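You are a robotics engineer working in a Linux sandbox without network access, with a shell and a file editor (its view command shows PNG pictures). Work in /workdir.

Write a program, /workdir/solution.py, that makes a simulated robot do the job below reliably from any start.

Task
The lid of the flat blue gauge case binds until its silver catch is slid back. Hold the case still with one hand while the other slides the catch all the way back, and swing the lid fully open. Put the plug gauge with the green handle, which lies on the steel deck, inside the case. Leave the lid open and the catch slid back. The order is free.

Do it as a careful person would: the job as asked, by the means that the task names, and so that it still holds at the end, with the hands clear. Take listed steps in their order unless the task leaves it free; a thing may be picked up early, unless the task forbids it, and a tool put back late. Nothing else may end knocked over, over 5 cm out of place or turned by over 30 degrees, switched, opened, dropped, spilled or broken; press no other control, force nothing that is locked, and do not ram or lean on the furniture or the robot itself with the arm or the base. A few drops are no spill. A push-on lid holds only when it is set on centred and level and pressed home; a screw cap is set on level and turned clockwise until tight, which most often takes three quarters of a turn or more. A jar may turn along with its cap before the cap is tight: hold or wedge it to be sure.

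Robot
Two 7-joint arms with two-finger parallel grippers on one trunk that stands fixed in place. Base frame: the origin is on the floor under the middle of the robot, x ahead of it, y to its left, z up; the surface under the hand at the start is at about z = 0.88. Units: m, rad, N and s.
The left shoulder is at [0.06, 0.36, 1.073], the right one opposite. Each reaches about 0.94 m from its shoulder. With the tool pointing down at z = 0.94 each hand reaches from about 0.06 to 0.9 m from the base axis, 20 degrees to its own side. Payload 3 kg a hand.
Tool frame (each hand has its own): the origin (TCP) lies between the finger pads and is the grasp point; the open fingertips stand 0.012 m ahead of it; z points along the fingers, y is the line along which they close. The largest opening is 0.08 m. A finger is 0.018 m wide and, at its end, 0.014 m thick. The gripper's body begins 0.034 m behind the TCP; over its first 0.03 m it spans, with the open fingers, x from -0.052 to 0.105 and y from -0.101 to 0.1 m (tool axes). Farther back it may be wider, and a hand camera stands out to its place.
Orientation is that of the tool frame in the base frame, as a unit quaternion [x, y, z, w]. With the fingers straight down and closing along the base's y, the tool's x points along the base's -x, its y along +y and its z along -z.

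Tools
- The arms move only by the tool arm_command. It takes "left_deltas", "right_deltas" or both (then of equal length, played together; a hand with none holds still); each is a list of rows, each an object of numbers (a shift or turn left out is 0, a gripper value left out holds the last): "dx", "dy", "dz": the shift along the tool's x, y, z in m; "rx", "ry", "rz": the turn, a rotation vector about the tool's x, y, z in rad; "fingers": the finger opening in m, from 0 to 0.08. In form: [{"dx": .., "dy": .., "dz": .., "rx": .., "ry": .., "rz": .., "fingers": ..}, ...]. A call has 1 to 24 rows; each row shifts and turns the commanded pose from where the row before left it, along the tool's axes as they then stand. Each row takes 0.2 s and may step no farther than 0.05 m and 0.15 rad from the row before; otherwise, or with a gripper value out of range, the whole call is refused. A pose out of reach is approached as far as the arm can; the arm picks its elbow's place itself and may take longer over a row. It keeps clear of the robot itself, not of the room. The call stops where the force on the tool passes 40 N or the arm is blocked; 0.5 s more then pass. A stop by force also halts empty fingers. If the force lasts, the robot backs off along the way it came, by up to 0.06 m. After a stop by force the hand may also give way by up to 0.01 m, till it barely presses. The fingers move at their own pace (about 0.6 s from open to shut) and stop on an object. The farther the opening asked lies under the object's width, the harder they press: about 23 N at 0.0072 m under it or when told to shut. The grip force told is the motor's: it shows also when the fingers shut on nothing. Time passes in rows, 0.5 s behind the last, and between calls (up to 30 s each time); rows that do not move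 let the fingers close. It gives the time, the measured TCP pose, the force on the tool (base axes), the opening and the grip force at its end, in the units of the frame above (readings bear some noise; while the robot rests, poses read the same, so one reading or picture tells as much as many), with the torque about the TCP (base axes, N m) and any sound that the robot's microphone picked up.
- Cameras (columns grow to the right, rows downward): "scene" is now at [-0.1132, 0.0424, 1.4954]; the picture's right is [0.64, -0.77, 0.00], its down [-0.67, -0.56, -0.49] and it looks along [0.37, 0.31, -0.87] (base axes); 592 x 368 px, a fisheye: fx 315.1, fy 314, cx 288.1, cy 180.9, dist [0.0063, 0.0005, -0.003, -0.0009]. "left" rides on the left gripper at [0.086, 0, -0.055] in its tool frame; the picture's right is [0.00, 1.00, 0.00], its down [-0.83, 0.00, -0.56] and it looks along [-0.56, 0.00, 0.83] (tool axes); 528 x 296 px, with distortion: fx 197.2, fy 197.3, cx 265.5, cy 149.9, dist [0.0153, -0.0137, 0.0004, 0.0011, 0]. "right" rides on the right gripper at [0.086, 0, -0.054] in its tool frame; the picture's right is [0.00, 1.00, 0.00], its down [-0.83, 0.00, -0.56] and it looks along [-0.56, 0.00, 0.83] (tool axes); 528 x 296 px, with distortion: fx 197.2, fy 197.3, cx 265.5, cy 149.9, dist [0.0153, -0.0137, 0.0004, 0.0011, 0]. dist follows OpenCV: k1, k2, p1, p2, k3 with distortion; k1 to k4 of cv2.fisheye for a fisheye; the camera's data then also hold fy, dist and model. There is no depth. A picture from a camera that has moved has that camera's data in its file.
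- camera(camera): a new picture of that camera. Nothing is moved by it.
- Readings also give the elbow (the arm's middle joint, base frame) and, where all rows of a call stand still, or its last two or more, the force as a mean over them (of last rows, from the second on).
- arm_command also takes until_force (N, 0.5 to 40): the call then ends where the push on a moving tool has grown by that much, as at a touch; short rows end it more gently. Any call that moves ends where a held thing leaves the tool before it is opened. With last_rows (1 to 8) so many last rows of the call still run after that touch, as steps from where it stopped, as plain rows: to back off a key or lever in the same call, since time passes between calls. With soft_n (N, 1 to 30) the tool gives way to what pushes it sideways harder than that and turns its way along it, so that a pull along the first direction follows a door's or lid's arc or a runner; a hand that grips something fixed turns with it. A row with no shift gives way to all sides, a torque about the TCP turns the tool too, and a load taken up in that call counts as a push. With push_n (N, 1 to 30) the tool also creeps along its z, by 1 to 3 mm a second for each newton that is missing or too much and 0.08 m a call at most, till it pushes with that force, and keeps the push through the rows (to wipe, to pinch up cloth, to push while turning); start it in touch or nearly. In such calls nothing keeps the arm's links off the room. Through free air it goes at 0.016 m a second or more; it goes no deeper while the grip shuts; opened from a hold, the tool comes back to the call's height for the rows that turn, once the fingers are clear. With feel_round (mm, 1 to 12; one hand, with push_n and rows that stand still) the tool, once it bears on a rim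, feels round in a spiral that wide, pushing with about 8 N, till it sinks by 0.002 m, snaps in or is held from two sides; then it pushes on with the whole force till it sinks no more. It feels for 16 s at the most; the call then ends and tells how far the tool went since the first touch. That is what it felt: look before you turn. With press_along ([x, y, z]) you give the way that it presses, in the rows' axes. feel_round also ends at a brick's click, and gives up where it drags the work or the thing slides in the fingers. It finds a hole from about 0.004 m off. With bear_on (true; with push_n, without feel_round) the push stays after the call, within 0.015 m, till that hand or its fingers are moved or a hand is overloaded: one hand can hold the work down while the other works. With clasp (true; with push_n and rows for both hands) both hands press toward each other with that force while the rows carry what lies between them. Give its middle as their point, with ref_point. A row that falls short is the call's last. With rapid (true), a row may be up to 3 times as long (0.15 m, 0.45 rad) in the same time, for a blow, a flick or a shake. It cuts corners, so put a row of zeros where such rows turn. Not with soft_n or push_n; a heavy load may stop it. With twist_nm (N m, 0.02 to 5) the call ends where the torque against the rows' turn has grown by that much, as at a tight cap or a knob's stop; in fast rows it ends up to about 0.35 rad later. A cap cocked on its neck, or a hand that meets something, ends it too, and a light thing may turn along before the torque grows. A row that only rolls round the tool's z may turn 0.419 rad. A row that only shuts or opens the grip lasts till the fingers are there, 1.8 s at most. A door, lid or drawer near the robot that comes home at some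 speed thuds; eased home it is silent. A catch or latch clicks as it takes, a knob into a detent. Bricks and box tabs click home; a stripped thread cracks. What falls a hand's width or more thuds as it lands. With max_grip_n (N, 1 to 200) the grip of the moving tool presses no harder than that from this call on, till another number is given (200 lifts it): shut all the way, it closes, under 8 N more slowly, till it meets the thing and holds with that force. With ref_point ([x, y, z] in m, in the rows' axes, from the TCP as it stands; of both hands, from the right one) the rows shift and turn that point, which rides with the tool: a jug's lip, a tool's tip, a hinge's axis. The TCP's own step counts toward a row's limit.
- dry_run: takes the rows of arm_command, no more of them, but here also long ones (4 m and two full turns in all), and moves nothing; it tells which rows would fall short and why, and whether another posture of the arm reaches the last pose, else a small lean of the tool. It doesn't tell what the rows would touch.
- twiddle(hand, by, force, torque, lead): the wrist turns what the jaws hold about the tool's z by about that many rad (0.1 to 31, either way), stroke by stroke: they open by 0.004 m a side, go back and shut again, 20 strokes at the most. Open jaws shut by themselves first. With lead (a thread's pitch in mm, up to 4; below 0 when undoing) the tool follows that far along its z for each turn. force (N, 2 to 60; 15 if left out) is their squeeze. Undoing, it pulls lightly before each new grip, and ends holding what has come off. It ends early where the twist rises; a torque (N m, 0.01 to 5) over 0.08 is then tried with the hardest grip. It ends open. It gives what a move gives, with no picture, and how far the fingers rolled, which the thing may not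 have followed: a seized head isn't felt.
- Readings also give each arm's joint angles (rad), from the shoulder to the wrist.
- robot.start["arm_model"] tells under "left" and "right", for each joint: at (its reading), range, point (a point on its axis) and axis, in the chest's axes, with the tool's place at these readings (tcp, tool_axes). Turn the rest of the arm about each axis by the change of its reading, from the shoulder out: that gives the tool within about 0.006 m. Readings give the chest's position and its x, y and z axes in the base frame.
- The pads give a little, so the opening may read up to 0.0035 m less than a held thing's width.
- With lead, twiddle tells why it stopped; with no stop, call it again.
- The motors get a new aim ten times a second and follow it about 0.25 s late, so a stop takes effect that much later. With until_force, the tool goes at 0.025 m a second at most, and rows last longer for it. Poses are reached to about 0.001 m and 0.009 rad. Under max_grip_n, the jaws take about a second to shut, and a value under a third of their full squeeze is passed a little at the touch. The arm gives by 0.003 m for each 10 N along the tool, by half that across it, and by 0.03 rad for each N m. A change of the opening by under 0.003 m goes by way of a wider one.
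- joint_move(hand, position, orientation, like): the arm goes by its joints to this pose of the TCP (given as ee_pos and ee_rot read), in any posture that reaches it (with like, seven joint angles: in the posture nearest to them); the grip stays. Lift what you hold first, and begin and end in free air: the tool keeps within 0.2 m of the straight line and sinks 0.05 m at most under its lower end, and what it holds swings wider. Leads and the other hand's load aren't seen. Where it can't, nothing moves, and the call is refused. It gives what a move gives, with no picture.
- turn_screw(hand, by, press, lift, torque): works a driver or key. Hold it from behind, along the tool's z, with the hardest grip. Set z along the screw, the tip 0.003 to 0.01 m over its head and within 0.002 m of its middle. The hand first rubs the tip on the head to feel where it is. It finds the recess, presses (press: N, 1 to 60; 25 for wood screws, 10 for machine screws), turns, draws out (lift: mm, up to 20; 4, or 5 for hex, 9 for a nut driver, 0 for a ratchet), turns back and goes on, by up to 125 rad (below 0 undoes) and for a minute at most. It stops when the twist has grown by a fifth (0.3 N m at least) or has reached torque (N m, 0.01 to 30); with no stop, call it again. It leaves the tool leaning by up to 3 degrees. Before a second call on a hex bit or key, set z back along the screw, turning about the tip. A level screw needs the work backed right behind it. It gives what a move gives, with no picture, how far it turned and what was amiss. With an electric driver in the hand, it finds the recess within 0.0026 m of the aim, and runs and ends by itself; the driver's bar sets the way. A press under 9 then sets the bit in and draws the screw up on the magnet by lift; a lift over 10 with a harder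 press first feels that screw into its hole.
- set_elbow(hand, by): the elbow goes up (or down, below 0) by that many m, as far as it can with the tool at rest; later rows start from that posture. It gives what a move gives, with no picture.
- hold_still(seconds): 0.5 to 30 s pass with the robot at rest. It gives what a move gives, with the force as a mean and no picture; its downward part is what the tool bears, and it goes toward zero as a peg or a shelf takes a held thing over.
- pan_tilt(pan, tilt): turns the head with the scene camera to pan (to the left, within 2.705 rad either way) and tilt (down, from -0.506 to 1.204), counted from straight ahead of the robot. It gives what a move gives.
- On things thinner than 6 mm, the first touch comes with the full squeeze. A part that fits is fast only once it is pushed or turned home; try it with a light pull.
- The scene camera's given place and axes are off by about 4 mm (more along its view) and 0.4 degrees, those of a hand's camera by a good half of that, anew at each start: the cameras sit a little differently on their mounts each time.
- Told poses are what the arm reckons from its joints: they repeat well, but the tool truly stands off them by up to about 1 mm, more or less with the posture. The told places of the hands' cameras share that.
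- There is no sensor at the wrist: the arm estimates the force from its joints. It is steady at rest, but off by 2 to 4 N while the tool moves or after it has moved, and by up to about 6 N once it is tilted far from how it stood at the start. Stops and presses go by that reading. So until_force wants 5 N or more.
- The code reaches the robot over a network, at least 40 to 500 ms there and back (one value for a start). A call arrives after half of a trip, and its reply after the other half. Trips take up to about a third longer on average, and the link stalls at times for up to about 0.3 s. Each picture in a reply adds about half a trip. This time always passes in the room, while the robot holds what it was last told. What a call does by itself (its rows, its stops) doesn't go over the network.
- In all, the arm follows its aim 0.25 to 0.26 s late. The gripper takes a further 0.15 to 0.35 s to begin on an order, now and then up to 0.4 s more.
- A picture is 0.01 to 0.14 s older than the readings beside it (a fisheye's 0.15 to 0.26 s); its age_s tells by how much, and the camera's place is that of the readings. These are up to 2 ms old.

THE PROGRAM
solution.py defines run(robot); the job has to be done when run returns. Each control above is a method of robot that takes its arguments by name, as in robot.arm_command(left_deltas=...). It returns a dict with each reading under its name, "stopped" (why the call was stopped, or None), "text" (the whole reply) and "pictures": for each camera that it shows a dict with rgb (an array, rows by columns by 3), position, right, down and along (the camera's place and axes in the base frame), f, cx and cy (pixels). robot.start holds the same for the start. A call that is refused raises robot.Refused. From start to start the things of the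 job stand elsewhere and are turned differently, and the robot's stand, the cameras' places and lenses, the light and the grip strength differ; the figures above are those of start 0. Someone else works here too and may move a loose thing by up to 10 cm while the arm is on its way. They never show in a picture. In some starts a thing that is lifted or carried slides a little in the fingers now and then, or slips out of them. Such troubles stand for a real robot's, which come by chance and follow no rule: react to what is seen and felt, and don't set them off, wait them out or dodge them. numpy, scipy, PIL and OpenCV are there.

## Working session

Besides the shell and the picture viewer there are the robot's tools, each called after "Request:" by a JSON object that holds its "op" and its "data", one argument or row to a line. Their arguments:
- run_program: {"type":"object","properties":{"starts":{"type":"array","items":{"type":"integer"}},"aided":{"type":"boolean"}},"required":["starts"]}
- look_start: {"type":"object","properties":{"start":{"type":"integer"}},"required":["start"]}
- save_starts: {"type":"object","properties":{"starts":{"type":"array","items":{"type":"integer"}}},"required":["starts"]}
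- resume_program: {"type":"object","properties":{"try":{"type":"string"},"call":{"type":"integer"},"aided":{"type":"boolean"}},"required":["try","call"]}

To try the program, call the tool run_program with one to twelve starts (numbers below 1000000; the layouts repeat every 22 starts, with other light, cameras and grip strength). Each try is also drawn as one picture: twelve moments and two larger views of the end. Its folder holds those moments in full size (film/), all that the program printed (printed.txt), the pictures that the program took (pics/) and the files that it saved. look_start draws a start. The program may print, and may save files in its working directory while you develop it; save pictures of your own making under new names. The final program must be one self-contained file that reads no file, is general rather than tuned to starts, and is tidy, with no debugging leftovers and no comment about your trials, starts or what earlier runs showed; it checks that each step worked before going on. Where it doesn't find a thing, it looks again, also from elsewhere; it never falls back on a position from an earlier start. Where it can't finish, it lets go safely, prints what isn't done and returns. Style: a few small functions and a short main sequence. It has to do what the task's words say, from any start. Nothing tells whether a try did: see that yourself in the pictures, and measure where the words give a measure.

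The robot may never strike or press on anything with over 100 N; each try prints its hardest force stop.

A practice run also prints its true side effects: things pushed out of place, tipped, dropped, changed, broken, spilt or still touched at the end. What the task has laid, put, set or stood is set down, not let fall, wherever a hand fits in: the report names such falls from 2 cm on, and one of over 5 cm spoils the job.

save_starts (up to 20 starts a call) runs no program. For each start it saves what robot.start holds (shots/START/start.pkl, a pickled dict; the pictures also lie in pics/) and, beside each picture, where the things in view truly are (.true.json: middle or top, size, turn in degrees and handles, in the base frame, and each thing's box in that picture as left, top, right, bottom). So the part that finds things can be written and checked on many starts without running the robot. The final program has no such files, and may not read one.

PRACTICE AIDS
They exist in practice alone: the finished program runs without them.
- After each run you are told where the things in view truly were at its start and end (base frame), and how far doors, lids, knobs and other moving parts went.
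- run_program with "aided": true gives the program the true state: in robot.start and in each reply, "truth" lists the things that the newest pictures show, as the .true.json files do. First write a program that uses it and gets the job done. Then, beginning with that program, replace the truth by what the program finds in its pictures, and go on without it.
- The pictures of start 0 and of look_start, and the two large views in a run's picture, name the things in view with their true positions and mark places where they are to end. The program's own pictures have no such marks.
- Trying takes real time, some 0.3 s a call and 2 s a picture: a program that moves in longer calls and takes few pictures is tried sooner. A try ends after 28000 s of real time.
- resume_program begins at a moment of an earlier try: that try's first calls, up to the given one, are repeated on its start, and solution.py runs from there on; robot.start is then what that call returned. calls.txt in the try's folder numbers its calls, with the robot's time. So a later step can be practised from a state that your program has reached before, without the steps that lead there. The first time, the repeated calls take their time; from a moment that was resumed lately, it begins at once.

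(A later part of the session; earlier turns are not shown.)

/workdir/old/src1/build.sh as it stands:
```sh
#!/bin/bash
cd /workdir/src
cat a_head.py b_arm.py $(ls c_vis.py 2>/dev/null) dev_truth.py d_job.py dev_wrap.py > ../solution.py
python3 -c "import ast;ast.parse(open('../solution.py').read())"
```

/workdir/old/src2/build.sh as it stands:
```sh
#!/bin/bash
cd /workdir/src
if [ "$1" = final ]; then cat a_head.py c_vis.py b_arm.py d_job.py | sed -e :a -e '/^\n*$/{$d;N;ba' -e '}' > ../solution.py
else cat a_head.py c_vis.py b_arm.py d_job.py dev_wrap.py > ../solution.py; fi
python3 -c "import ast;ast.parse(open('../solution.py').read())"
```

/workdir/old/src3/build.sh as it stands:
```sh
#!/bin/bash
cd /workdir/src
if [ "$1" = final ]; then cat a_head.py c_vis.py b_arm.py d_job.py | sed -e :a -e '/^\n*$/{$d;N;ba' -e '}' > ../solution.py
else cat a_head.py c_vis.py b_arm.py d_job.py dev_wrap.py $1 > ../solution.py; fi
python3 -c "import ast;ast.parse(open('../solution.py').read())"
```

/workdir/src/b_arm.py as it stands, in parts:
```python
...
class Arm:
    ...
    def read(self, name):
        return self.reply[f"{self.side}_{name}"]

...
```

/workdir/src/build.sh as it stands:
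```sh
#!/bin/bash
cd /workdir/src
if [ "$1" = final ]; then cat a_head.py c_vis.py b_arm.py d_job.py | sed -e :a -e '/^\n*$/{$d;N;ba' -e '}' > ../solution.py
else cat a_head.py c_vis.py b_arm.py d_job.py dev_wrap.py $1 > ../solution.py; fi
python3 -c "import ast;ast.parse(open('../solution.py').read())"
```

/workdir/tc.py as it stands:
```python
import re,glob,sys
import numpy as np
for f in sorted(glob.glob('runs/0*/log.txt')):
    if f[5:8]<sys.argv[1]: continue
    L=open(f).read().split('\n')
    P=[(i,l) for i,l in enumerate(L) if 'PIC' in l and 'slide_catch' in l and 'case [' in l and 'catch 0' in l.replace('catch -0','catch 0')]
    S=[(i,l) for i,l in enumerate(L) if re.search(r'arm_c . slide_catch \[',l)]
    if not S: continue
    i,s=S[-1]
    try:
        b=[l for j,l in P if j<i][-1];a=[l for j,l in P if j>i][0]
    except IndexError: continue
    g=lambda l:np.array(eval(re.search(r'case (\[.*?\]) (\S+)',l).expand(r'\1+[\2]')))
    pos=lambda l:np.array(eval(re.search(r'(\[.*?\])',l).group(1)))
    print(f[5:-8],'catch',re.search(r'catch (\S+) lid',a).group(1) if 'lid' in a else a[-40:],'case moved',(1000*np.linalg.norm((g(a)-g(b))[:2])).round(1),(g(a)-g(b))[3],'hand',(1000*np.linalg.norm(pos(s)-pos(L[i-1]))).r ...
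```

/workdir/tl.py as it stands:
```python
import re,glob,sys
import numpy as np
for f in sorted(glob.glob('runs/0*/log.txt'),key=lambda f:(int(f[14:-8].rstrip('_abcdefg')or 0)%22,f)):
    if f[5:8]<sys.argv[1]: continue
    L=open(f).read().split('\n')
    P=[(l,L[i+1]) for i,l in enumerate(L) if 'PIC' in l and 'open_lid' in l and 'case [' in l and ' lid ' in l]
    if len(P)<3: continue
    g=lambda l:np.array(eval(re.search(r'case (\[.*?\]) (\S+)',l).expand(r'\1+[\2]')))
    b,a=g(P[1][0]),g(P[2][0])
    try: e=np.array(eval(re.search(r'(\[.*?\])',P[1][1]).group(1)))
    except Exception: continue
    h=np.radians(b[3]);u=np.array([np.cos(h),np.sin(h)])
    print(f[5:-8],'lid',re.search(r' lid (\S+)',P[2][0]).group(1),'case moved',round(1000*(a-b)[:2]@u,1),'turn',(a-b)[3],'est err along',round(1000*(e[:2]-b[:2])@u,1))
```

```bash
cd /workdir && src/build.sh
```

```text
(no output)
```

Request:
{"op": "run_program", "data": {
  "starts": [22,44,66,14,16,19,20,21,23,27,30,34],
  "aided": true
}}

```text
start 22: the program ran to its end; ended at 132 s after 67 calls; force stops 0; side effects: none; picture: runs/025_start22/film.png
truly, at the start (base frame, m): blue gauge case middle [0.465, 0.109, 0.894], turned -106.0 degrees; gauge case catch middle [0.446, 0.042, 0.905], slid to 0.0 (shut 0.0, open 0.022); gauge case lid middle [0.465, 0.107, 0.913], turned to -0.0 degrees (shut 0.0, open 105.0); green plug gauge middle [0.534, 0.398, 0.887], turned 35.0 degrees; empty graphite tray middle [0.768, -0.17, 0.883], turned -180.0 degrees; belt emergency stop middle [0.455, 0.69, 0.961], slid to 0.0 (shut 0.0, open 0.008); belt speed dial middle [0.545, 0.69, 0.946], turned to 0.0 degrees (shut -90.0, open 90.0)
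truly, at the end (base frame, m): blue gauge case middle [0.468, 0.116, 0.894], turned -106.0 degrees; gauge case catch middle [0.427, 0.055, 0.905], slid to 0.022 (shut 0.0, open 0.022); gauge case lid middle [0.493, 0.199, 0.972], turned to 104.5 degrees (shut 0.0, open 105.0); green plug gauge middle [0.516, 0.11, 0.89], turned -166.0 degrees; belt emergency stop middle [0.455, 0.69, 0.961], slid to 0.0 (shut 0.0, open 0.008); belt speed dial middle [0.545, 0.69, 0.946], turned to 0.0 degrees (shut -90.0, open 90.0); right lane switch middle [0.545, 0.785, 0.943], turned to 0.0 degrees (shut -45.0, open 45.0)
truly, parts that move: gauge case catch slides from 0 (shut) to 22 (open) mm: 0 at the start, 0 to 22 on the way, 22 at the end; gauge case lid turns from 0 (shut) to 105 (open) degrees: -0 at the start, -0 to 104.5 on the way, 104.5 at the end; belt emergency stop slides from 0 (shut) to 8 (open) mm: 0 at the start, 0 to 0 on the way, 0 at the end; belt speed dial turns from -90 (shut) to 90 (open) degrees: 0 at the start, 0 to 0 on the way, 0 at the end; right lane switch turns from -45 (shut) to 45 (open) degrees: 0 at the start, 0 to 0 on the way, 0 at the end
Done.

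start 44: the program ran to its end; ended at 261 s after 137 calls; force stops 1, the hardest at 40 N; side effects: none; picture: runs/025_start44/film.png
truly, at the start (base frame, m): blue gauge case middle [0.465, 0.109, 0.894], turned -106.0 degrees; gauge case catch middle [0.446, 0.042, 0.905], slid to 0.0 (shut 0.0, open 0.022); gauge case lid middle [0.465, 0.107, 0.913], turned to -0.0 degrees (shut 0.0, open 105.0); green plug gauge middle [0.534, 0.398, 0.887], turned 35.0 degrees; empty graphite tray middle [0.768, -0.17, 0.883], turned -180.0 degrees; belt emergency stop middle [0.455, 0.69, 0.961], slid to 0.0 (shut 0.0, open 0.008); belt speed dial middle [0.545, 0.69, 0.946], turned to 0.0 degrees (shut -90.0, open 90.0)
truly, at the end (base frame, m): blue gauge case middle [0.468, 0.116, 0.894], turned -106.0 degrees; gauge case catch middle [0.427, 0.056, 0.905], slid to 0.022 (shut 0.0, open 0.022); gauge case lid middle [0.493, 0.199, 0.971], turned to 104.9 degrees (shut 0.0, open 105.0); green plug gauge middle [0.511, 0.112, 0.89], turned 15.0 degrees; belt emergency stop middle [0.455, 0.69, 0.961], slid to 0.0 (shut 0.0, open 0.008); belt speed dial middle [0.545, 0.69, 0.946], turned to 0.0 degrees (shut -90.0, open 90.0); right lane switch middle [0.545, 0.785, 0.943], turned to 0.0 degrees (shut -45.0, open 45.0)
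truly, parts that move: gauge case catch slides from 0 (shut) to 22 (open) mm: 0 at the start, 0 to 22 on the way, 22 at the end; gauge case lid turns from 0 (shut) to 105 (open) degrees: -0 at the start, -0 to 104.9 on the way, 104.9 at the end; belt emergency stop slides from 0 (shut) to 8 (open) mm: 0 at the start, 0 to 0 on the way, 0 at the end; belt speed dial turns from -90 (shut) to 90 (open) degrees: 0 at the start, 0 to 0 on the way, 0 at the end; right lane switch turns from -45 (shut) to 45 (open) degrees: 0 at the start, 0 to 0 on the way, 0 at the end; left lane switch turns from -45 (shut) to 45 (open) degrees: 0 at the start, 0 to 0 on the way, 0 at the end
12 17.3 arm_c l slide_catch/hold_case [0.4773, 0.1467, 0.9311] F [-0.1, -0.8, -1.3] w 0.0141 0.0 STOP stopped in row 2 (left hand): the force on the tool passed its limit at 40 N (the readings
slide_catch: the case is not held
70 120.8 arm_c l stow_gauge/carry_gauge/move [0.5586, 0.3611, 0.9403] F [0.2, 0.3, 1.3] w 0.0 24.5 STOP stopped in row 8 (left hand): the held thing left the tool; the commanded pose is now the 
stow_gauge: the left hand did not get to where it was sent
88 151.9 arm_c l stow_gauge/carry_gauge/move [0.5817, 0.387, 0.9399] F [-0.1, -1.5, 0.3] w 0.0 24.1 STOP stopped in row 9 (left hand): the held thing left the tool; the commanded pose is now the 
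stow_gauge: the left hand did not get to where it was sent
#   plan_pull ('left', [-0.78, 0.63, 0.0], [0.597, 0.393, 0.908], [-0.09, 0.0, 0.0]) 0.0s
stow_gauge: the gauge lay in a tight spot
Done.

start 66: the program ran to its end; ended at 129 s after 67 calls; force stops 0; side effects: none; picture: runs/025_start66/film.png
truly, at the start (base frame, m): blue gauge case middle [0.465, 0.109, 0.894], turned -106.0 degrees; gauge case catch middle [0.446, 0.042, 0.905], slid to 0.0 (shut 0.0, open 0.022); gauge case lid middle [0.465, 0.107, 0.913], turned to -0.0 degrees (shut 0.0, open 105.0); green plug gauge middle [0.534, 0.398, 0.887], turned 35.0 degrees; belt emergency stop middle [0.455, 0.69, 0.961], slid to 0.0 (shut 0.0, open 0.008); belt speed dial middle [0.545, 0.69, 0.946], turned to 0.0 degrees (shut -90.0, open 90.0); empty graphite tray middle [0.768, -0.17, 0.883], turned -180.0 degrees
truly, at the end (base frame, m): blue gauge case middle [0.468, 0.117, 0.894], turned -106.0 degrees; gauge case catch middle [0.427, 0.057, 0.905], slid to 0.022 (shut 0.0, open 0.022); gauge case lid middle [0.493, 0.2, 0.971], turned to 105.0 degrees (shut 0.0, open 105.0); green plug gauge middle [0.507, 0.116, 0.89], turned -165.0 degrees; belt emergency stop middle [0.455, 0.69, 0.961], slid to 0.0 (shut 0.0, open 0.008); belt speed dial middle [0.545, 0.69, 0.946], turned to 0.0 degrees (shut -90.0, open 90.0); right lane switch middle [0.545, 0.785, 0.943], turned to 0.0 degrees (shut -45.0, open 45.0)
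truly, parts that move: gauge case catch slides from 0 (shut) to 22 (open) mm: 0 at the start, 0 to 22 on the way, 22 at the end; gauge case lid turns from 0 (shut) to 105 (open) degrees: -0 at the start, -0 to 105 on the way, 105 at the end; belt emergency stop slides from 0 (shut) to 8 (open) mm: 0 at the start, 0 to 0 on the way, 0 at the end; belt speed dial turns from -90 (shut) to 90 (open) degrees: 0 at the start, 0 to 0 on the way, 0 at the end; right lane switch turns from -45 (shut) to 45 (open) degrees: 0 at the start, 0 to 0 on the way, 0 at the end
Done.

start 14: the program ran to its end; ended at 132 s after 67 calls; force stops 0; side effects: none; picture: runs/025_start14/film.png
truly, at the start (base frame, m): blue gauge case middle [0.446, -0.189, 0.894], turned 84.0 degrees; gauge case catch middle [0.453, -0.12, 0.905], slid to 0.0 (shut 0.0, open 0.022); gauge case lid middle [0.445, -0.188, 0.913], turned to -0.0 degrees (shut 0.0, open 105.0); green plug gauge middle [0.472, 0.279, 0.887], turned -165.0 degrees; empty graphite tray middle [0.718, -0.22, 0.883], turned -180.0 degrees
truly, at the end (base frame, m): blue gauge case middle [0.449, -0.2, 0.894], turned 83.0 degrees; gauge case catch middle [0.479, -0.133, 0.905], slid to 0.022 (shut 0.0, open 0.022); gauge case lid middle [0.438, -0.285, 0.972], turned to 104.5 degrees (shut 0.0, open 105.0); green plug gauge middle [0.408, -0.205, 0.89], turned -156.0 degrees; belt emergency stop middle [0.405, 0.64, 0.961], slid to 0.0 (shut 0.0, open 0.008); belt speed dial middle [0.495, 0.64, 0.946], turned to 0.0 degrees (shut -90.0, open 90.0); right lane switch middle [0.495, 0.735, 0.943], turned to 0.0 degrees (shut -45.0, open 45.0); left lane switch middle [0.495, 0.815, 0.943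], turned to 0.0 degrees (shut -45.0, open 45.0)
truly, parts that move: gauge case catch slides from 0 (shut) to 22 (open) mm: 0 at the start, 0 to 22 on the way, 22 at the end; gauge case lid turns from 0 (shut) to 105 (open) degrees: -0 at the start, -0 to 104.5 on the way, 104.5 at the end; belt emergency stop slides from 0 (shut) to 8 (open) mm: 0 at the start, 0 to 0 on the way, 0 at the end; belt speed dial turns from -90 (shut) to 90 (open) degrees: 0 at the start, 0 to 0 on the way, 0 at the end; right lane switch turns from -45 (shut) to 45 (open) degrees: 0 at the start, 0 to 0 on the way, 0 at the end; left lane switch turns from -45 (shut) to 45 (open) degrees: 0 at the start, 0 to 0 on the way, 0 at the end
Done.

start 16: the program ran to its end; ended at 144 s after 73 calls; force stops 1, the hardest at 40 N; side effects: none; picture: runs/025_start16/film.png
truly, at the start (base frame, m): blue gauge case middle [0.479, -0.051, 0.894], turned 23.0 degrees; gauge case catch middle [0.543, -0.023, 0.905], slid to 0.0 (shut 0.0, open 0.022); gauge case lid middle [0.48, -0.05, 0.913], turned to -0.0 degrees (shut 0.0, open 105.0); green plug gauge middle [0.537, 0.216, 0.887], turned 172.0 degrees; empty graphite tray middle [0.718, -0.12, 0.883], turned -180.0 degrees
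truly, at the end (base frame, m): blue gauge case middle [0.478, -0.059, 0.894], turned 20.0 degrees; gauge case catch middle [0.552, -0.055, 0.905], slid to 0.022 (shut 0.0, open 0.022); gauge case lid middle [0.397, -0.087, 0.971], turned to 104.6 degrees (shut 0.0, open 105.0); green plug gauge middle [0.455, -0.021, 0.89], turned -38.0 degrees; belt emergency stop middle [0.405, 0.74, 0.961], slid to 0.0 (shut 0.0, open 0.008); belt speed dial middle [0.495, 0.74, 0.946], turned to 0.0 degrees (shut -90.0, open 90.0); right lane switch middle [0.495, 0.835, 0.943], turned to 0.0 degrees (shut -45.0, open 45.0)
truly, parts that move: gauge case catch slides from 0 (shut) to 22 (open) mm: 0 at the start, 0 to 22 on the way, 22 at the end; gauge case lid turns from 0 (shut) to 105 (open) degrees: -0 at the start, -0 to 104.6 on the way, 104.6 at the end; belt emergency stop slides from 0 (shut) to 8 (open) mm: 0 at the start, 0 to 0 on the way, 0 at the end; belt speed dial turns from -90 (shut) to 90 (open) degrees: 0 at the start, 0 to 0 on the way, 0 at the end; right lane switch turns from -45 (shut) to 45 (open) degrees: 0 at the start, 0 to 0 on the way, 0 at the end
18 34.7 arm_c l slide_catch [0.5574, -0.0586, 0.9342] F [-0.3, 1.1, -0.3] w 0.0248 0.1 STOP stopped in row 22 (right hand): the force on the tool passed its limit at 40 N (the readin
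50 joint_move REFUSED it found no way there; nothing moved
stow_gauge: it found no way there; nothing moved
Done.

start 19: the program ran to its end; ended at 145 s after 67 calls; force stops 0; side effects: none; picture: runs/025_start19/film.png
truly, at the start (base frame, m): blue gauge case middle [0.415, -0.223, 0.894], turned -4.0 degrees; gauge case catch middle [0.485, -0.229, 0.905], slid to 0.0 (shut 0.0, open 0.022); gauge case lid middle [0.416, -0.223, 0.913], turned to -0.0 degrees (shut 0.0, open 105.0); green plug gauge middle [0.417, 0.256, 0.887], turned 9.0 degrees; empty graphite tray middle [0.768, -0.22, 0.883], turned -180.0 degrees
truly, at the end (base frame, m): blue gauge case middle [0.405, -0.228, 0.894], turned -6.0 degrees; gauge case catch middle [0.473, -0.256, 0.905], slid to 0.022 (shut 0.0, open 0.022); gauge case lid middle [0.321, -0.218, 0.972], turned to 103.7 degrees (shut 0.0, open 105.0); green plug gauge middle [0.401, -0.185, 0.89], turned 115.0 degrees; belt emergency stop middle [0.455, 0.64, 0.961], slid to 0.0 (shut 0.0, open 0.008); belt speed dial middle [0.545, 0.64, 0.946], turned to 0.0 degrees (shut -90.0, open 90.0); right lane switch middle [0.545, 0.735, 0.943], turned to 0.0 degrees (shut -45.0, open 45.0); left lane switch middle [0.545, 0.815, 0.943], turned to 0.0 degrees (shut -45.0, open 45.0)
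truly, parts that move: gauge case catch slides from 0 (shut) to 22 (open) mm: 0 at the start, 0 to 22 on the way, 22 at the end; gauge case lid turns from 0 (shut) to 105 (open) degrees: -0 at the start, -0 to 103.7 on the way, 103.7 at the end; belt emergency stop slides from 0 (shut) to 8 (open) mm: 0 at the start, 0 to 0 on the way, 0 at the end; belt speed dial turns from -90 (shut) to 90 (open) degrees: 0 at the start, 0 to 0 on the way, 0 at the end; right lane switch turns from -45 (shut) to 45 (open) degrees: 0 at the start, 0 to 0 on the way, 0 at the end; left lane switch turns from -45 (shut) to 45 (open) degrees: 0 at the start, 0 to 0 on the way, 0 at the end
Done.

start 20: the program ran to its end; ended at 125 s after 66 calls; force stops 0; side effects: none; picture: runs/025_start20/film.png
truly, at the start (base frame, m): blue gauge case middle [0.444, -0.129, 0.894], turned 178.0 degrees; gauge case catch middle [0.374, -0.126, 0.905], slid to 0.0 (shut 0.0, open 0.022); gauge case lid middle [0.443, -0.13, 0.913], turned to -0.0 degrees (shut 0.0, open 105.0); green plug gauge middle [0.47, 0.136, 0.887], turned -138.0 degrees; empty graphite tray middle [0.718, -0.22, 0.883], turned -180.0 degrees
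truly, at the end (base frame, m): blue gauge case middle [0.449, -0.125, 0.894], turned 174.0 degrees; gauge case catch middle [0.382, -0.097, 0.905], slid to 0.022 (shut 0.0, open 0.022); gauge case lid middle [0.535, -0.135, 0.971], turned to 105.0 degrees (shut 0.0, open 105.0); green plug gauge middle [0.468, -0.086, 0.89], turned -125.0 degrees; belt emergency stop middle [0.405, 0.64, 0.961], slid to 0.0 (shut 0.0, open 0.008); belt speed dial middle [0.495, 0.64, 0.946], turned to 0.0 degrees (shut -90.0, open 90.0); right lane switch middle [0.495, 0.735, 0.943], turned to 0.0 degrees (shut -45.0, open 45.0); left lane switch middle [0.495, 0.815, 0.943], turned to 0.0 degrees (shut -45.0, open 45.0)
truly, parts that move: gauge case catch slides from 0 (shut) to 22 (open) mm: 0 at the start, 0 to 22 on the way, 22 at the end; gauge case lid turns from 0 (shut) to 105 (open) degrees: -0 at the start, -0 to 105 on the way, 105 at the end; belt emergency stop slides from 0 (shut) to 8 (open) mm: 0 at the start, 0 to 0 on the way, 0 at the end; belt speed dial turns from -90 (shut) to 90 (open) degrees: 0 at the start, 0 to 0 on the way, 0 at the end; right lane switch turns from -45 (shut) to 45 (open) degrees: 0 at the start, 0 to 0 on the way, 0 at the end; left lane switch turns from -45 (shut) to 45 (open) degrees: 0 at the start, 0 to 0 on the way, 0 at the end
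Done.

start 21: the program ran to its end; ended at 125 s after 66 calls; force stops 0; side effects: none; picture: runs/025_start21/film.png
truly, at the start (base frame, m): blue gauge case middle [0.535, -0.328, 0.894], turned 82.0 degrees; gauge case catch middle [0.544, -0.259, 0.905], slid to 0.0 (shut 0.0, open 0.022); gauge case lid middle [0.535, -0.327, 0.913], turned to -0.0 degrees (shut 0.0, open 105.0); green plug gauge middle [0.478, 0.025, 0.887], turned -170.0 degrees; empty graphite tray middle [0.768, -0.17, 0.883], turned -180.0 degrees
truly, at the end (base frame, m): blue gauge case middle [0.537, -0.338, 0.894], turned 81.0 degrees; gauge case catch middle [0.569, -0.272, 0.905], slid to 0.022 (shut 0.0, open 0.022); gauge case lid middle [0.523, -0.423, 0.971], turned to 105.0 degrees (shut 0.0, open 105.0); green plug gauge middle [0.496, -0.339, 0.89], turned 22.0 degrees; belt emergency stop middle [0.455, 0.69, 0.961], slid to 0.0 (shut 0.0, open 0.008); belt speed dial middle [0.545, 0.69, 0.946], turned to 0.0 degrees (shut -90.0, open 90.0); right lane switch middle [0.545, 0.785, 0.943], turned to 0.0 degrees (shut -45.0, open 45.0)
truly, parts that move: gauge case catch slides from 0 (shut) to 22 (open) mm: 0 at the start, 0 to 22 on the way, 22 at the end; gauge case lid turns from 0 (shut) to 105 (open) degrees: -0 at the start, -0 to 105 on the way, 105 at the end; belt emergency stop slides from 0 (shut) to 8 (open) mm: 0 at the start, 0 to 0 on the way, 0 at the end; belt speed dial turns from -90 (shut) to 90 (open) degrees: 0 at the start, 0 to 0 on the way, 0 at the end; right lane switch turns from -45 (shut) to 45 (open) degrees: 0 at the start, 0 to 0 on the way, 0 at the end
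Done.

start 23: the program ran to its end; ended at 248 s after 112 calls; force stops 0; side effects: none; picture: runs/025_start23/film.png
truly, at the start (base frame, m): blue gauge case middle [0.522, -0.135, 0.894], turned 8.0 degrees; gauge case catch middle [0.591, -0.126, 0.905], slid to 0.0 (shut 0.0, open 0.022); gauge case lid middle [0.523, -0.134, 0.913], turned to -0.0 degrees (shut 0.0, open 105.0); green plug gauge middle [0.619, 0.474, 0.887], turned -171.0 degrees; empty graphite tray middle [0.768, -0.12, 0.883], turned -180.0 degrees
truly, at the end (base frame, m): blue gauge case middle [0.51, -0.138, 0.894], turned 7.0 degrees; gauge case catch middle [0.582, -0.151, 0.905], slid to 0.022 (shut 0.0, open 0.022); gauge case lid middle [0.424, -0.147, 0.971], turned to 104.9 degrees (shut 0.0, open 105.0); green plug gauge middle [0.497, -0.103, 0.89], turned 28.0 degrees; belt emergency stop middle [0.455, 0.74, 0.961], slid to 0.0 (shut 0.0, open 0.008); belt speed dial middle [0.545, 0.74, 0.946], turned to 0.0 degrees (shut -90.0, open 90.0); right lane switch middle [0.545, 0.835, 0.943], turned to 0.0 degrees (shut -45.0, open 45.0)
truly, parts that move: gauge case catch slides from 0 (shut) to 22 (open) mm: 0 at the start, 0 to 22 on the way, 22 at the end; gauge case lid turns from 0 (shut) to 105 (open) degrees: -0 at the start, -0 to 104.9 on the way, 104.9 at the end; belt emergency stop slides from 0 (shut) to 8 (open) mm: 0 at the start, 0 to 0 on the way, 0 at the end; belt speed dial turns from -90 (shut) to 90 (open) degrees: 0 at the start, 0 to 0 on the way, 0 at the end; right lane switch turns from -45 (shut) to 45 (open) degrees: 0 at the start, 0 to 0 on the way, 0 at the end; left lane switch turns from -45 (shut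) to 45 (open) degrees: 0 at the start, 0 to 0 on the way, 0 at the end
#   plan_pull ('left', [0.99, 0.16, 0.0], [0.619, 0.489, 0.908], [-0.09, 0.0, 0.0]) 0.0s
free_gauge: the gauge lay in a tight spot
71 155.5 arm_c l stow_gauge/carry_gauge/move [0.5261, 0.32, 0.9401] F [-0.7, 1.0, -0.7] w 0.0 33.2 STOP stopped in row 13 (left hand): the held thing left the tool; the commanded pose is now the
stow_gauge: the left hand did not get to where it was sent
stow_gauge: the gauge has moved
Done.

start 27: the program ran to its end; ended at 137 s after 67 calls; force stops 0; side effects: none; picture: runs/025_start27/film.png
truly, at the start (base frame, m): blue gauge case middle [0.488, -0.029, 0.894], turned 113.0 degrees; gauge case catch middle [0.46, 0.035, 0.905], slid to 0.0 (shut 0.0, open 0.022); gauge case lid middle [0.486, -0.028, 0.913], turned to -0.0 degrees (shut 0.0, open 105.0); green plug gauge middle [0.543, 0.563, 0.887], turned 19.0 degrees; empty graphite tray middle [0.818, -0.17, 0.883], turned -180.0 degrees
truly, at the end (base frame, m): blue gauge case middle [0.493, -0.036, 0.894], turned 113.0 degrees; gauge case catch middle [0.486, 0.037, 0.905], slid to 0.022 (shut 0.0, open 0.022); gauge case lid middle [0.526, -0.116, 0.971], turned to 104.8 degrees (shut 0.0, open 105.0); green plug gauge middle [0.457, -0.061, 0.89], turned -126.0 degrees; belt emergency stop middle [0.505, 0.69, 0.961], slid to 0.0 (shut 0.0, open 0.008); belt speed dial middle [0.595, 0.69, 0.946], turned to 0.0 degrees (shut -90.0, open 90.0); right lane switch middle [0.595, 0.785, 0.943], turned to 0.0 degrees (shut -45.0, open 45.0)
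truly, parts that move: gauge case catch slides from 0 (shut) to 22 (open) mm: 0 at the start, 0 to 22 on the way, 22 at the end; gauge case lid turns from 0 (shut) to 105 (open) degrees: -0 at the start, -0 to 104.8 on the way, 104.8 at the end; belt emergency stop slides from 0 (shut) to 8 (open) mm: 0 at the start, 0 to 0 on the way, 0 at the end; belt speed dial turns from -90 (shut) to 90 (open) degrees: 0 at the start, 0 to 0 on the way, 0 at the end; right lane switch turns from -45 (shut) to 45 (open) degrees: 0 at the start, 0 to 0 on the way, 0 at the end; left lane switch turns from -45 (shut) to 45 (open) degrees: 0 at the start, 0 to 0 on the way, 0 at the end
Done.

start 30: the program ran to its end; ended at 217 s after 94 calls; force stops 1, the hardest at 40 N; side effects: none; picture: runs/025_start30/film.png
truly, at the start (base frame, m): blue gauge case middle [0.433, 0.2, 0.894], turned -129.0 degrees; gauge case catch middle [0.389, 0.146, 0.905], slid to 0.0 (shut 0.0, open 0.022); gauge case lid middle [0.433, 0.199, 0.913], turned to -0.0 degrees (shut 0.0, open 105.0); green plug gauge middle [0.608, 0.166, 0.887], turned 145.0 degrees; empty graphite tray middle [0.768, -0.12, 0.883], turned -180.0 degrees; belt emergency stop middle [0.455, 0.74, 0.961], slid to 0.0 (shut 0.0, open 0.008)
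truly, at the end (base frame, m): blue gauge case middle [0.439, 0.207, 0.894], turned -130.0 degrees; gauge case catch middle [0.377, 0.168, 0.905], slid to 0.022 (shut 0.0, open 0.022); gauge case lid middle [0.496, 0.273, 0.971], turned to 104.9 degrees (shut 0.0, open 105.0); green plug gauge middle [0.475, 0.185, 0.89], turned 170.0 degrees; belt emergency stop middle [0.455, 0.74, 0.961], slid to 0.0 (shut 0.0, open 0.008); belt speed dial middle [0.545, 0.74, 0.946], turned to 0.0 degrees (shut -90.0, open 90.0); right lane switch middle [0.545, 0.835, 0.943], turned to 0.0 degrees (shut -45.0, open 45.0)
truly, parts that move: gauge case catch slides from 0 (shut) to 22 (open) mm: 0 at the start, 0 to 22 on the way, 22 at the end; gauge case lid turns from 0 (shut) to 105 (open) degrees: -0 at the start, -0 to 104.9 on the way, 104.9 at the end; belt emergency stop slides from 0 (shut) to 8 (open) mm: 0 at the start, 0 to 0 on the way, 0 at the end; belt speed dial turns from -90 (shut) to 90 (open) degrees: 0 at the start, 0 to 0 on the way, 0 at the end; right lane switch turns from -45 (shut) to 45 (open) degrees: 0 at the start, 0 to 0 on the way, 0 at the end
#   plan_pull ('left', [0.81, -0.59, 0.0], [0.617, 0.178, 0.908], [0.09, 0.0, 0.0]) 0.0s
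37 83.0 arm_c l free_gauge/find_way/pull_gauge [0.6212, 0.1775, 0.9051] F [1.6, 0.6, 1.0] w 0.0036 4.4 STOP stopped in row 3 (left hand): the force on the tool passed its limit at 40 N (the readings
free_gauge: the gauge lay in a tight spot
#   plan_pull ('left', [0.83, -0.56, 0.0], [0.616, 0.178, 0.908], [-0.045, -0.078, 0.0]) 0.0s
free_gauge: the gauge lay in a tight spot
Done.

start 34: the program ran to its end; ended at 136 s after 66 calls; force stops 0; side effects: none; picture: runs/025_start34/film.png
truly, at the start (base frame, m): blue gauge case middle [0.436, -0.38, 0.894], turned 135.0 degrees; gauge case catch middle [0.387, -0.331, 0.905], slid to 0.0 (shut 0.0, open 0.022); gauge case lid middle [0.435, -0.38, 0.913], turned to -0.0 degrees (shut 0.0, open 105.0); green plug gauge middle [0.39, -0.002, 0.887], turned -77.0 degrees; empty graphite tray middle [0.768, -0.17, 0.883], turned -180.0 degrees
truly, at the end (base frame, m): blue gauge case middle [0.446, -0.388, 0.894], turned 134.0 degrees; gauge case catch middle [0.413, -0.323, 0.905], slid to 0.022 (shut 0.0, open 0.022); gauge case lid middle [0.505, -0.451, 0.971], turned to 104.7 degrees (shut 0.0, open 105.0); green plug gauge middle [0.484, -0.369, 0.89], turned -166.0 degrees; belt emergency stop middle [0.455, 0.69, 0.961], slid to 0.0 (shut 0.0, open 0.008); belt speed dial middle [0.545, 0.69, 0.946], turned to 0.0 degrees (shut -90.0, open 90.0); red plug gauge middle [0.426, -0.369, 0.89], turned 134.0 degrees; right lane switch middle [0.545, 0.785, 0.943], turned to 0.0 degrees (shut -45.0, open 45.0)
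truly, parts that move: gauge case catch slides from 0 (shut) to 22 (open) mm: 0 at the start, 0 to 22 on the way, 22 at the end; gauge case lid turns from 0 (shut) to 105 (open) degrees: -0 at the start, -0 to 104.7 on the way, 104.7 at the end; belt emergency stop slides from 0 (shut) to 8 (open) mm: 0 at the start, 0 to 0 on the way, 0 at the end; belt speed dial turns from -90 (shut) to 90 (open) degrees: 0 at the start, 0 to 0 on the way, 0 at the end; right lane switch turns from -45 (shut) to 45 (open) degrees: 0 at the start, 0 to 0 on the way, 0 at the end
Done.
```

```bash
cd /workdir && python3 tc.py 025; python3 tl.py 025; sed -n 8,26p runs/025_start44/log.txt | cut -c1-250; echo; sed -n '10,30p' runs/025_start16/log.txt | cut -c1-250;  grep -B8 -A14 REFUSED runs/025_start16/log.txt | cut -c1-250; grep -A1 "open_lid" runs/025_start19/log.txt | cut -c1-200
```

```text
025_start14 catch 0.022 case moved 2.2 -1.0 hand 38.8 F [-4.2, 1.3, -0.6] w 0.026 2.0 
025_start16 catch 0.022 case moved 7.2 -3.0 hand 36.1 F [-0.3, 1.1, -0.3] w 0.0248 0.1 STOP stopped in row 22 (right hand): the f
025_start19 catch 0.022 case moved 4.0 -2.0 hand 37.2 F [-1.2, 5.9, 0.9] w 0.0253 2.9 
025_start20 catch 0.022 case moved 3.6 -4.0 hand 35.8 F [-1.7, 0.1, 0.5] w 0.0251 0.0 STOP stopped in row 21 (right hand): the fo
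025_start21 catch 0.022 case moved 2.2 0.0 hand 35.2 F [-6.0, 1.7, -2.4] w 0.026 3.2 
025_start22 catch 0.022 case moved 0.0 0.0 hand 34.2 F [3.6, -1.0, 0.0] w 0.0254 1.5 STOP stopped in row 20 (right hand): the fo
025_start23 catch 0.022 case moved 2.2 -1.0 hand 32.3 F [-4.0, 8.1, -0.9] w 0.0257 3.9 
025_start27 catch 0.022 case moved 2.0 0.0 hand 35.6 F [-4.7, -2.7, -0.2] w 0.0254 2.6 
025_start30 catch 0.022 case moved 1.0 -1.0 hand 35.0 F [2.7, -0.7, 0.0] w 0.0252 1.0 STOP stopped in row 21 (right hand): the fo
025_start34 catch 0.022 case moved 2.0 -1.0 hand 34.9 F [-1.6, -5.5, -1.9] w 0.0257 3.1 
025_start44 catch 0.022 case moved 1.0 -1.0 hand 33.9 F [1.1, 1.7, -0.7] w 0.0256 0.0 STOP stopped in row 21 (right hand): the fo
025_start66 catch 0.022 case moved 0.0 0.0 hand 31.5 F [4.3, 0.5, -1.8] w 0.0254 1.4 STOP stopped in row 21 (right hand): the fo
025_start22 lid 104.4 case moved -7.3 turn 0.0 est err along 0.8
025_start44 lid 104.8 case moved -7.6 turn 1.0 est err along -0.4
025_start66 lid 105.0 case moved -8.2 turn 0.0 est err along -1.3
025_start23 lid 104.9 case moved -10.2 turn 0.0 est err along -2.7
025_start27 lid 104.7 case moved -7.6 turn 0.0 est err along -1.1
025_start30 lid 104.8 case moved -7.0 turn 0.0 est err along -1.6
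025_start34 lid 104.6 case moved -9.2 turn 0.0 est err along -1.7
025_start14 lid 104.5 case moved -11.0 turn 0.0 est err along -4.1
025_start16 lid 104.6 case moved -8.5 turn 0.0 est err along -0.3
025_start19 lid 103.6 case moved -9.0 turn 0.0 est err along -0.2
025_start20 lid 105.0 case moved -5.0 turn 0.0 est err along 1.9
025_start21 lid 105.0 case moved -9.1 turn -1.0 est err along -1.6
#   find_gauge [0.5404, 0.3944, 126.8] 0.1s
#   plan_catch ('left', 0) 0.1s
5 8.7 arm_c l slide_catch/hold_case/grip [0.3401, 0.55, 1.2201] F [-1.5, -0.4, 0.4] w 0.0 23.8 
6 12.1 joint l slide_catch/hold_case/begin [0.481, 0.147, 1.0501] F [-0.3, -0.1, 0.0] w 0.0 24.1 
7 PIC 1 left slide_catch/hold_case case [0.465, 0.109, 0.894] -106.0 0 catch 0.0 lid -0.0 green [0.534, 0.398, 0.887] 125.0 0
#   fit_case ([0.4647, 0.105, -106.0, 0.0], 0.95) 0.1s
8 13.4 arm_c l slide_catch/hold_case/move [0.4766, 0.1474, 0.9802] F [-1.1, -1.7, 1.2] w 0.0 24.2 
9 PIC 2 left slide_catch/hold_case case [0.465, 0.109, 0.894] -106.0 0 catch 0.0 lid -0.0 green [0.534, 0.398, 0.887] 125.0 0
#   fit_case ([0.4643, 0.1045, -105.8, 0.0], 0.89) 0.1s
10 14.7 arm_c l slide_catch/hold_case/move [0.4762, 0.1477, 0.9479] F [-0.3, -0.7, 1.0] w 0.0 24.5 
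11 16.3 arm_c l slide_catch/hold_case/ease [0.4773, 0.1467, 0.9329] F [-0.2, -0.5, 1.8] w 0.0 23.8 
12 17.3 arm_c l slide_catch/hold_case [0.4773, 0.1467, 0.9311] F [-0.1, -0.8, -1.3] w 0.0141 0.0 STOP stopped in row 2 (left hand): the force on the tool passed its limit at 40 N (the readings
slide_catch: the case is not held
13 18.6 arm_c l survey/clear_hands/withdraw [0.492, 0.1967, 1.0164] F [0.7, 0.1, 1.1] w 0.0 0.0 
14 19.9 arm_c l survey/clear_hands/withdraw [0.4917, 0.1972, 1.1198] F [1.5, -1.1, 0.8] w 0.0 0.1 
15 23.1 joint l survey/clear_hands/park/begin [0.3403, 0.5501, 1.2199] F [-1.1, -1.5, 2.0] w 0.0 0.1 
16 24.3 pan_t r survey/views [0.3399, -0.5499, 1.2197] F [0.3, 0.1, 1.1] w 0.08 0.0 
17 PIC 3 scene survey/views case [0.465, 0.109, 0.894] -106.0 0 catch 0.0 lid -0.0 green [0.534, 0.398, 0.887] 125.0 0
#   find_rail 0.645 0.0s

5 9.3 arm_c r slide_catch/hold_case/grip [0.3401, -0.5502, 1.2199] F [0.2, 1.7, -0.8] w 0.0 25.2 
6 11.5 joint r slide_catch/hold_case/begin [0.4579, -0.1088, 1.0501] F [1.1, 0.8, -0.2] w 0.0 24.8 
7 PIC 1 right slide_catch/hold_case case [0.479, -0.051, 0.894] 23.0 0 catch 0.0 lid -0.0 green [0.537, 0.216, 0.887] 262.0 0
#   fit_case ([0.4831, -0.051, 23.0, 0.0], 0.93) 0.1s
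8 13.3 arm_c r slide_catch/hold_case/move [0.462, -0.1084, 0.9797] F [-1.3, -0.1, 0.0] w 0.0 24.9 
9 PIC 2 right slide_catch/hold_case case [0.479, -0.051, 0.894] 23.0 0 catch 0.0 lid -0.0 green [0.537, 0.216, 0.887] 262.0 0
#   fit_case ([0.4839, -0.0509, 22.8, 0.0], 0.92) 0.1s
10 14.9 arm_c r slide_catch/hold_case/move [0.4621, -0.1083, 0.9526] F [1.6, 1.0, -0.2] w 0.0 25.3 
11 17.0 arm_c r slide_catch/hold_case/ease [0.4613, -0.1083, 0.936] F [0.2, -0.4, -0.1] w 0.0 24.9 
12 19.0 arm_c r slide_catch/hold_case [0.4614, -0.1087, 0.9303] F [-4.8, 1.4, 25.4] w 0.0 24.6 
13 20.8 arm_c l slide_catch/grip [0.3397, 0.5499, 1.2201] F [-1.6, 0.2, -0.4] w 0.0248 0.0 
14 24.9 joint l slide_catch/begin [0.5801, -0.0105, 1.0396] F [0.3, 0.7, -1.4] w 0.0248 0.0 
15 PIC 3 left slide_catch case [0.48, -0.051, 0.894] 23.0 0 catch 0.0 lid -0.0 green [0.537, 0.216, 0.887] 262.0 0
#   fit_case ([0.4752, -0.0564, 23.5, 0.0], 0.93) 0.1s
#   find_catch -0.0005 0.0s
16 27.1 arm_c l slide_catch/move [0.547, -0.025, 0.9536] F [0.4, 0.3, -1.5] w 0.0248 0.1 
17 29.3 arm_c l slide_catch/ease [0.5413, -0.0263, 0.934] F [-0.4, 0.8, 0.4] w 0.0248 0.0 
18 34.7 arm_c l slide_catch [0.5574, -0.0586, 0.9342] F [-0.3, 1.1, -0.3] w 0.0248 0.1 STOP stopped in row 22 (right hand): the force on the tool passed its limit at 40 N (the readin
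19 36.1 arm_c l slide_catch/grip [0.5574, -0.0587, 0.9341] F [-1.0, 0.8, -0.4] w 0.04 0.1 
20 37.8 arm_c l slide_catch/move [0.5715, -0.0144, 1.0389] F [1.5, 0.0, -1.4] w 0.04 0.0 
21 PIC 4 left slide_catch case [0.486, -0.055, 0.894] 20.0 0 catch 0.022 lid -0.0 green [0.537, 0.216, 0.887] 262.0 0
#   find_case [0.4793, -0.0604, 20.1, 105.0] 1.1s
#   find_gauge [0.5388, 0.2134, -101.3] 0.1s
#   plan_carry ('right', 259, [[0.539, 0.213, 0.94], [0.456, -0.026, 0.94]]) 0.2s
46 85.1 joint l stow_gauge/carry_gauge/grasp_gauge/look_down/begin [0.4253, -0.0609, 1.1233] F [-0.9, 1.1, 0.5] w 0.0699 0.0 
47 PIC 11 left stow_gauge/carry_gauge/grasp_gauge/look_down case [0.478, -0.059, 0.894] 20.0 0 catch 0.022 lid 104.6 green [0.537, 0.216, 0.887] 262.0 0
#   fit_case ([0.4764, -0.0611, 20.6, 105.0], 0.91) 0.1s
48 89.2 joint l stow_gauge/carry_gauge/grasp_gauge/clear_hands/park/begin [0.3401, 0.5504, 1.2197] F [1.1, -0.2, -0.4] w 0.0699 0.1 
49 91.6 arm_c r stow_gauge/carry_gauge/grasp_gauge/grip [0.3397, -0.5507, 1.2198] F [0.4, -0.2, -1.0] w 0.03 0.0 
50 joint_move REFUSED it found no way there; nothing moved
stow_gauge: it found no way there; nothing moved
51 93.5 pan_t r survey/views [0.3397, -0.5506, 1.2198] F [0.4, -0.2, -1.1] w 0.03 0.1 
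52 PIC 12 scene survey/views case [0.478, -0.059, 0.894] 20.0 0 catch 0.022 lid 104.6 green [0.537, 0.216, 0.887] 262.0 0
#   find_rail 0.583 0.0s
#   find_panel 0.6712 0.0s
#   find_case [0.4789, -0.0601, 19.8, 105.0] 0.9s
#   find_gauge [0.5394, 0.2139, -99.7] 0.1s
#   plan_carry ('right', 260, [[0.539, 0.214, 0.94], [0.456, -0.026, 0.94]]) 0.2s
53 98.9 joint l stow_gauge/carry_gauge/grasp_gauge/look_down/begin [0.4252, -0.0599, 1.1234] F [0.2, 2.1, 0.0] w 0.0699 0.1 
54 PIC 13 left stow_gauge/carry_gauge/grasp_gauge/look_down case [0.478, -0.059, 0.894] 20.0 0 catch 0.022 lid 104.6 green [0.537, 0.216, 0.887] 262.0 0
#   fit_case ([0.4764, -0.0611, 20.6, 105.0], 0.91) 0.1s
55 103.0 joint l stow_gauge/carry_gauge/grasp_gauge/clear_hands/park/begin [0.3395, 0.5504, 1.2201] F [0.7, 1.7, -0.6] w 0.0699 0.0 
56 104.3 arm_c r stow_gauge/carry_gauge/grasp_gauge/grip [0.3399, -0.5504, 1.2199] F [0.0, 0.5, -0.4] w 0.03 0.1 
57 108.1 joint r stow_gauge/carry_gauge/grasp_gauge/begin [0.5391, 0.2143, 1.1199] F [-0.3, 0.5, 0.4] w 0.03 0.0 
31 65.4 arm_c r open_lid/grip [0.34, -0.5496, 1.2196] F [1.9, 0.4, 1.3] w 0.0699 0.1 
32 68.2 joint r open_lid/begin [0.47, -0.2189, 1.0496] F [0.5, -2.4, 0.2] w 0.0699 0.1 
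33 PIC 7 right open_lid case [0.414, -0.228, 0.894] -6.0 0 catch 0.022 lid -0.0 green [0.417, 0.256, 0.887] 99.0 0
#   fit_case ([0.4135, -0.2276, -5.7, 0.0], 0.97) 0.1s
34 70.2 arm_c r open_lid/move [0.4676, -0.2305, 0.9753] F [0.9, -1.9, -0.6] w 0.0699 0.1 
35 PIC 8 right open_lid case [0.414, -0.228, 0.894] -6.0 0 catch 0.022 lid -0.0 green [0.417, 0.256, 0.887] 99.0 0
#   fit_case ([0.4138, -0.2276, -5.6, 0.0], 0.95) 0.1s
36 72.0 arm_c r open_lid/move [0.4675, -0.2304, 0.9443] F [-0.3, -1.7, 0.0] w 0.0699 0.1 
37 73.8 arm_c r open_lid/ease [0.4675, -0.2295, 0.9318] F [0.2, -0.9, 1.1] w 0.0699 0.0 
38 75.5 arm_c r open_lid/move [0.4532, -0.2286, 0.933] F [3.4, -1.1, -1.0] w 0.0701 0.4 
39 79.9 arm_c r open_lid/move [0.2927, -0.2132, 1.0419] F [0.6, -1.2, -0.1] w 0.0699 0.0 
40 81.6 arm_c r open_lid/move [0.304, -0.2135, 1.0421] F [-1.5, -1.9, -0.9] w 0.0699 0.0 
41 82.9 arm_c r open_lid/move [0.3405, -0.2176, 1.1014] F [-1.1, -2.3, -1.5] w 0.0699 0.1 
42 PIC 9 right open_lid case [0.405, -0.228, 0.894] -6.0 0 catch 0.022 lid 103.6 green [0.417, 0.256, 0.887] 99.0 0
#   fit_case ([0.4056, -0.2273, -5.3, 103.2], 0.85) 0.2s
```

```bash
cd /workdir && cat > te2.py <<'EOF'
import re,glob,sys,collections
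import numpy as np
np.set_printoptions(precision=1,suppress=True,linewidth=170)
R=[];seen=set()
for f in sorted(glob.glob('runs/0*/log.txt'))[::-1]:
    if f[5:8]<sys.argv[1] or f[8:] in seen: continue
    seen.add(f[8:])
    L=open(f).read().split('\n');E=[]
    for i,l in enumerate(L):
        if ' PIC ' in l and 'slide_catch' in l and 'fit_case' in L[i+1] and 'case [' in l:
            t=np.array(eval(re.search(r'case (\[.*?\]) (\S+)',l).expand(r'\1+[\2]')));e=np.array(eval(re.search(r'(\[.*?\])',L[i+1]).group(1)))
            P=lambda c,a:c[:2]+0.069*np.array([np.cos(np.radians(a)),np.sin(np.radians(a))])
            h=np.radians(t[3]);M=np.array([[np.cos(h),np.sin(h)],[-np.sin(h),np.cos(h)]])
            E.append(1000*M@(P(e,e[2])-P(t,t[3])))
    if len(E)==4: R.append(np.r_[E[0],E[1],E[2],(E[0]+E[2])/2,(E[1]+E[2])/2])
R=np.array(R);print(R);print(len(R),'mean',R.mean(0),'\nsd',R.std(0),'\nmax',np.abs(R).max(0))
EOF
python3 te2.py 021
```

```text
[[ 1.3  0.8  1.9  0.6  1.1  0.2  1.2  0.5  1.5  0.4]
 [-2.5  3.4 -2.3  2.9  1.3  1.6 -0.6  2.5 -0.5  2.3]
 [ 1.5 -1.3  2.3 -1.5  0.9  0.9  1.2 -0.2  1.6 -0.3]
 [-0.3 -2.  -0.  -1.8 -1.9  1.8 -1.1 -0.1 -1.   0. ]
 [ 0.7  0.3  1.6  0.2 -2.6 -1.1 -1.  -0.4 -0.5 -0.4]
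 [ 3.4  1.6  3.4  1.5  1.1  2.9  2.2  2.2  2.2  2.2]
 [-0.8 -0.8 -0.3 -0.5 -3.9  0.8 -2.3  0.  -2.1  0.1]
 [ 0.7 -2.7  0.9 -3.4 -2.2 -3.2 -0.8 -3.  -0.7 -3.3]
 [-6.1  0.3 -5.1 -0.1 -3.6 -0.1 -4.8  0.1 -4.4 -0.1]
 [ 3.8 -1.6  4.5 -2.1 -6.5 -2.5 -1.4 -2.  -1.  -2.3]
 [-1.5 -1.  -1.8 -1.4 -2.9  3.4 -2.2  1.2 -2.4  1. ]
 [-3.3  2.9 -3.1  1.1 -4.3  1.2 -3.8  2.  -3.7  1.1]
 [ 0.5  0.2  0.9 -0.5 -5.   1.5 -2.2  0.8 -2.   0.5]
 [-0.2 -1.4  0.4 -1.   1.9  0.5  0.8 -0.4  1.2 -0.2]
 [ 2.   0.9  2.2  1.4 -5.6  0.5 -1.8  0.7 -1.7  0.9]
 [-1.4 -0.2 -1.1 -0.8 -3.9 -2.4 -2.6 -1.3 -2.5 -1.6]
 [ 1.  -0.4  1.5 -0.1 -2.5  0.5 -0.8  0.  -0.5  0.2]
 [ 0.1 -1.3  0.5 -2.6 -1.9 -0.2 -0.9 -0.7 -0.7 -1.4]
 [ 1.5 -2.2  2.4 -1.6 -3.6  1.5 -1.  -0.4 -0.6 -0.1]
 [ 0.9  0.2  1.   0.1  0.8 -2.2  0.9 -1.   0.9 -1. ]
 [-3.4  1.4 -2.9  0.5 -3.4  0.8 -3.4  1.1 -3.1  0.7]
 [-1.2 -5.1 -1.3 -5.3 -2.7 -0.1 -1.9 -2.6 -2.  -2.7]
 [-1.9  1.8 -0.8  2.5  2.7  2.9  0.4  2.3  1.   2.7]
 [ 2.6 -3.4  2.  -1.4 -4.7 -0.4 -1.  -1.9 -1.4 -0.9]
 [-2.1 -2.  -2.  -1.1 -3.1 -0.3 -2.6 -1.2 -2.6 -0.7]
 [ 0.9 -2.2  1.1 -1.6  0.5  0.5  0.7 -0.9  0.8 -0.6]
 [-0.2  2.  -0.   2.6 -0.6  2.9 -0.4  2.5 -0.3  2.8]
 [ 2.5 -0.1  3.3  0.  -6.7 -1.2 -2.1 -0.6 -1.7 -0.6]]
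28 mean [-0.1 -0.4  0.3 -0.5 -2.2  0.4 -1.1 -0.  -0.9 -0. ] 
sd [2.2 1.9 2.2 1.8 2.6 1.7 1.6 1.5 1.6 1.5] 
max [6.1 5.1 5.1 5.3 6.7 3.4 4.8 3.  4.4 3.3]
```

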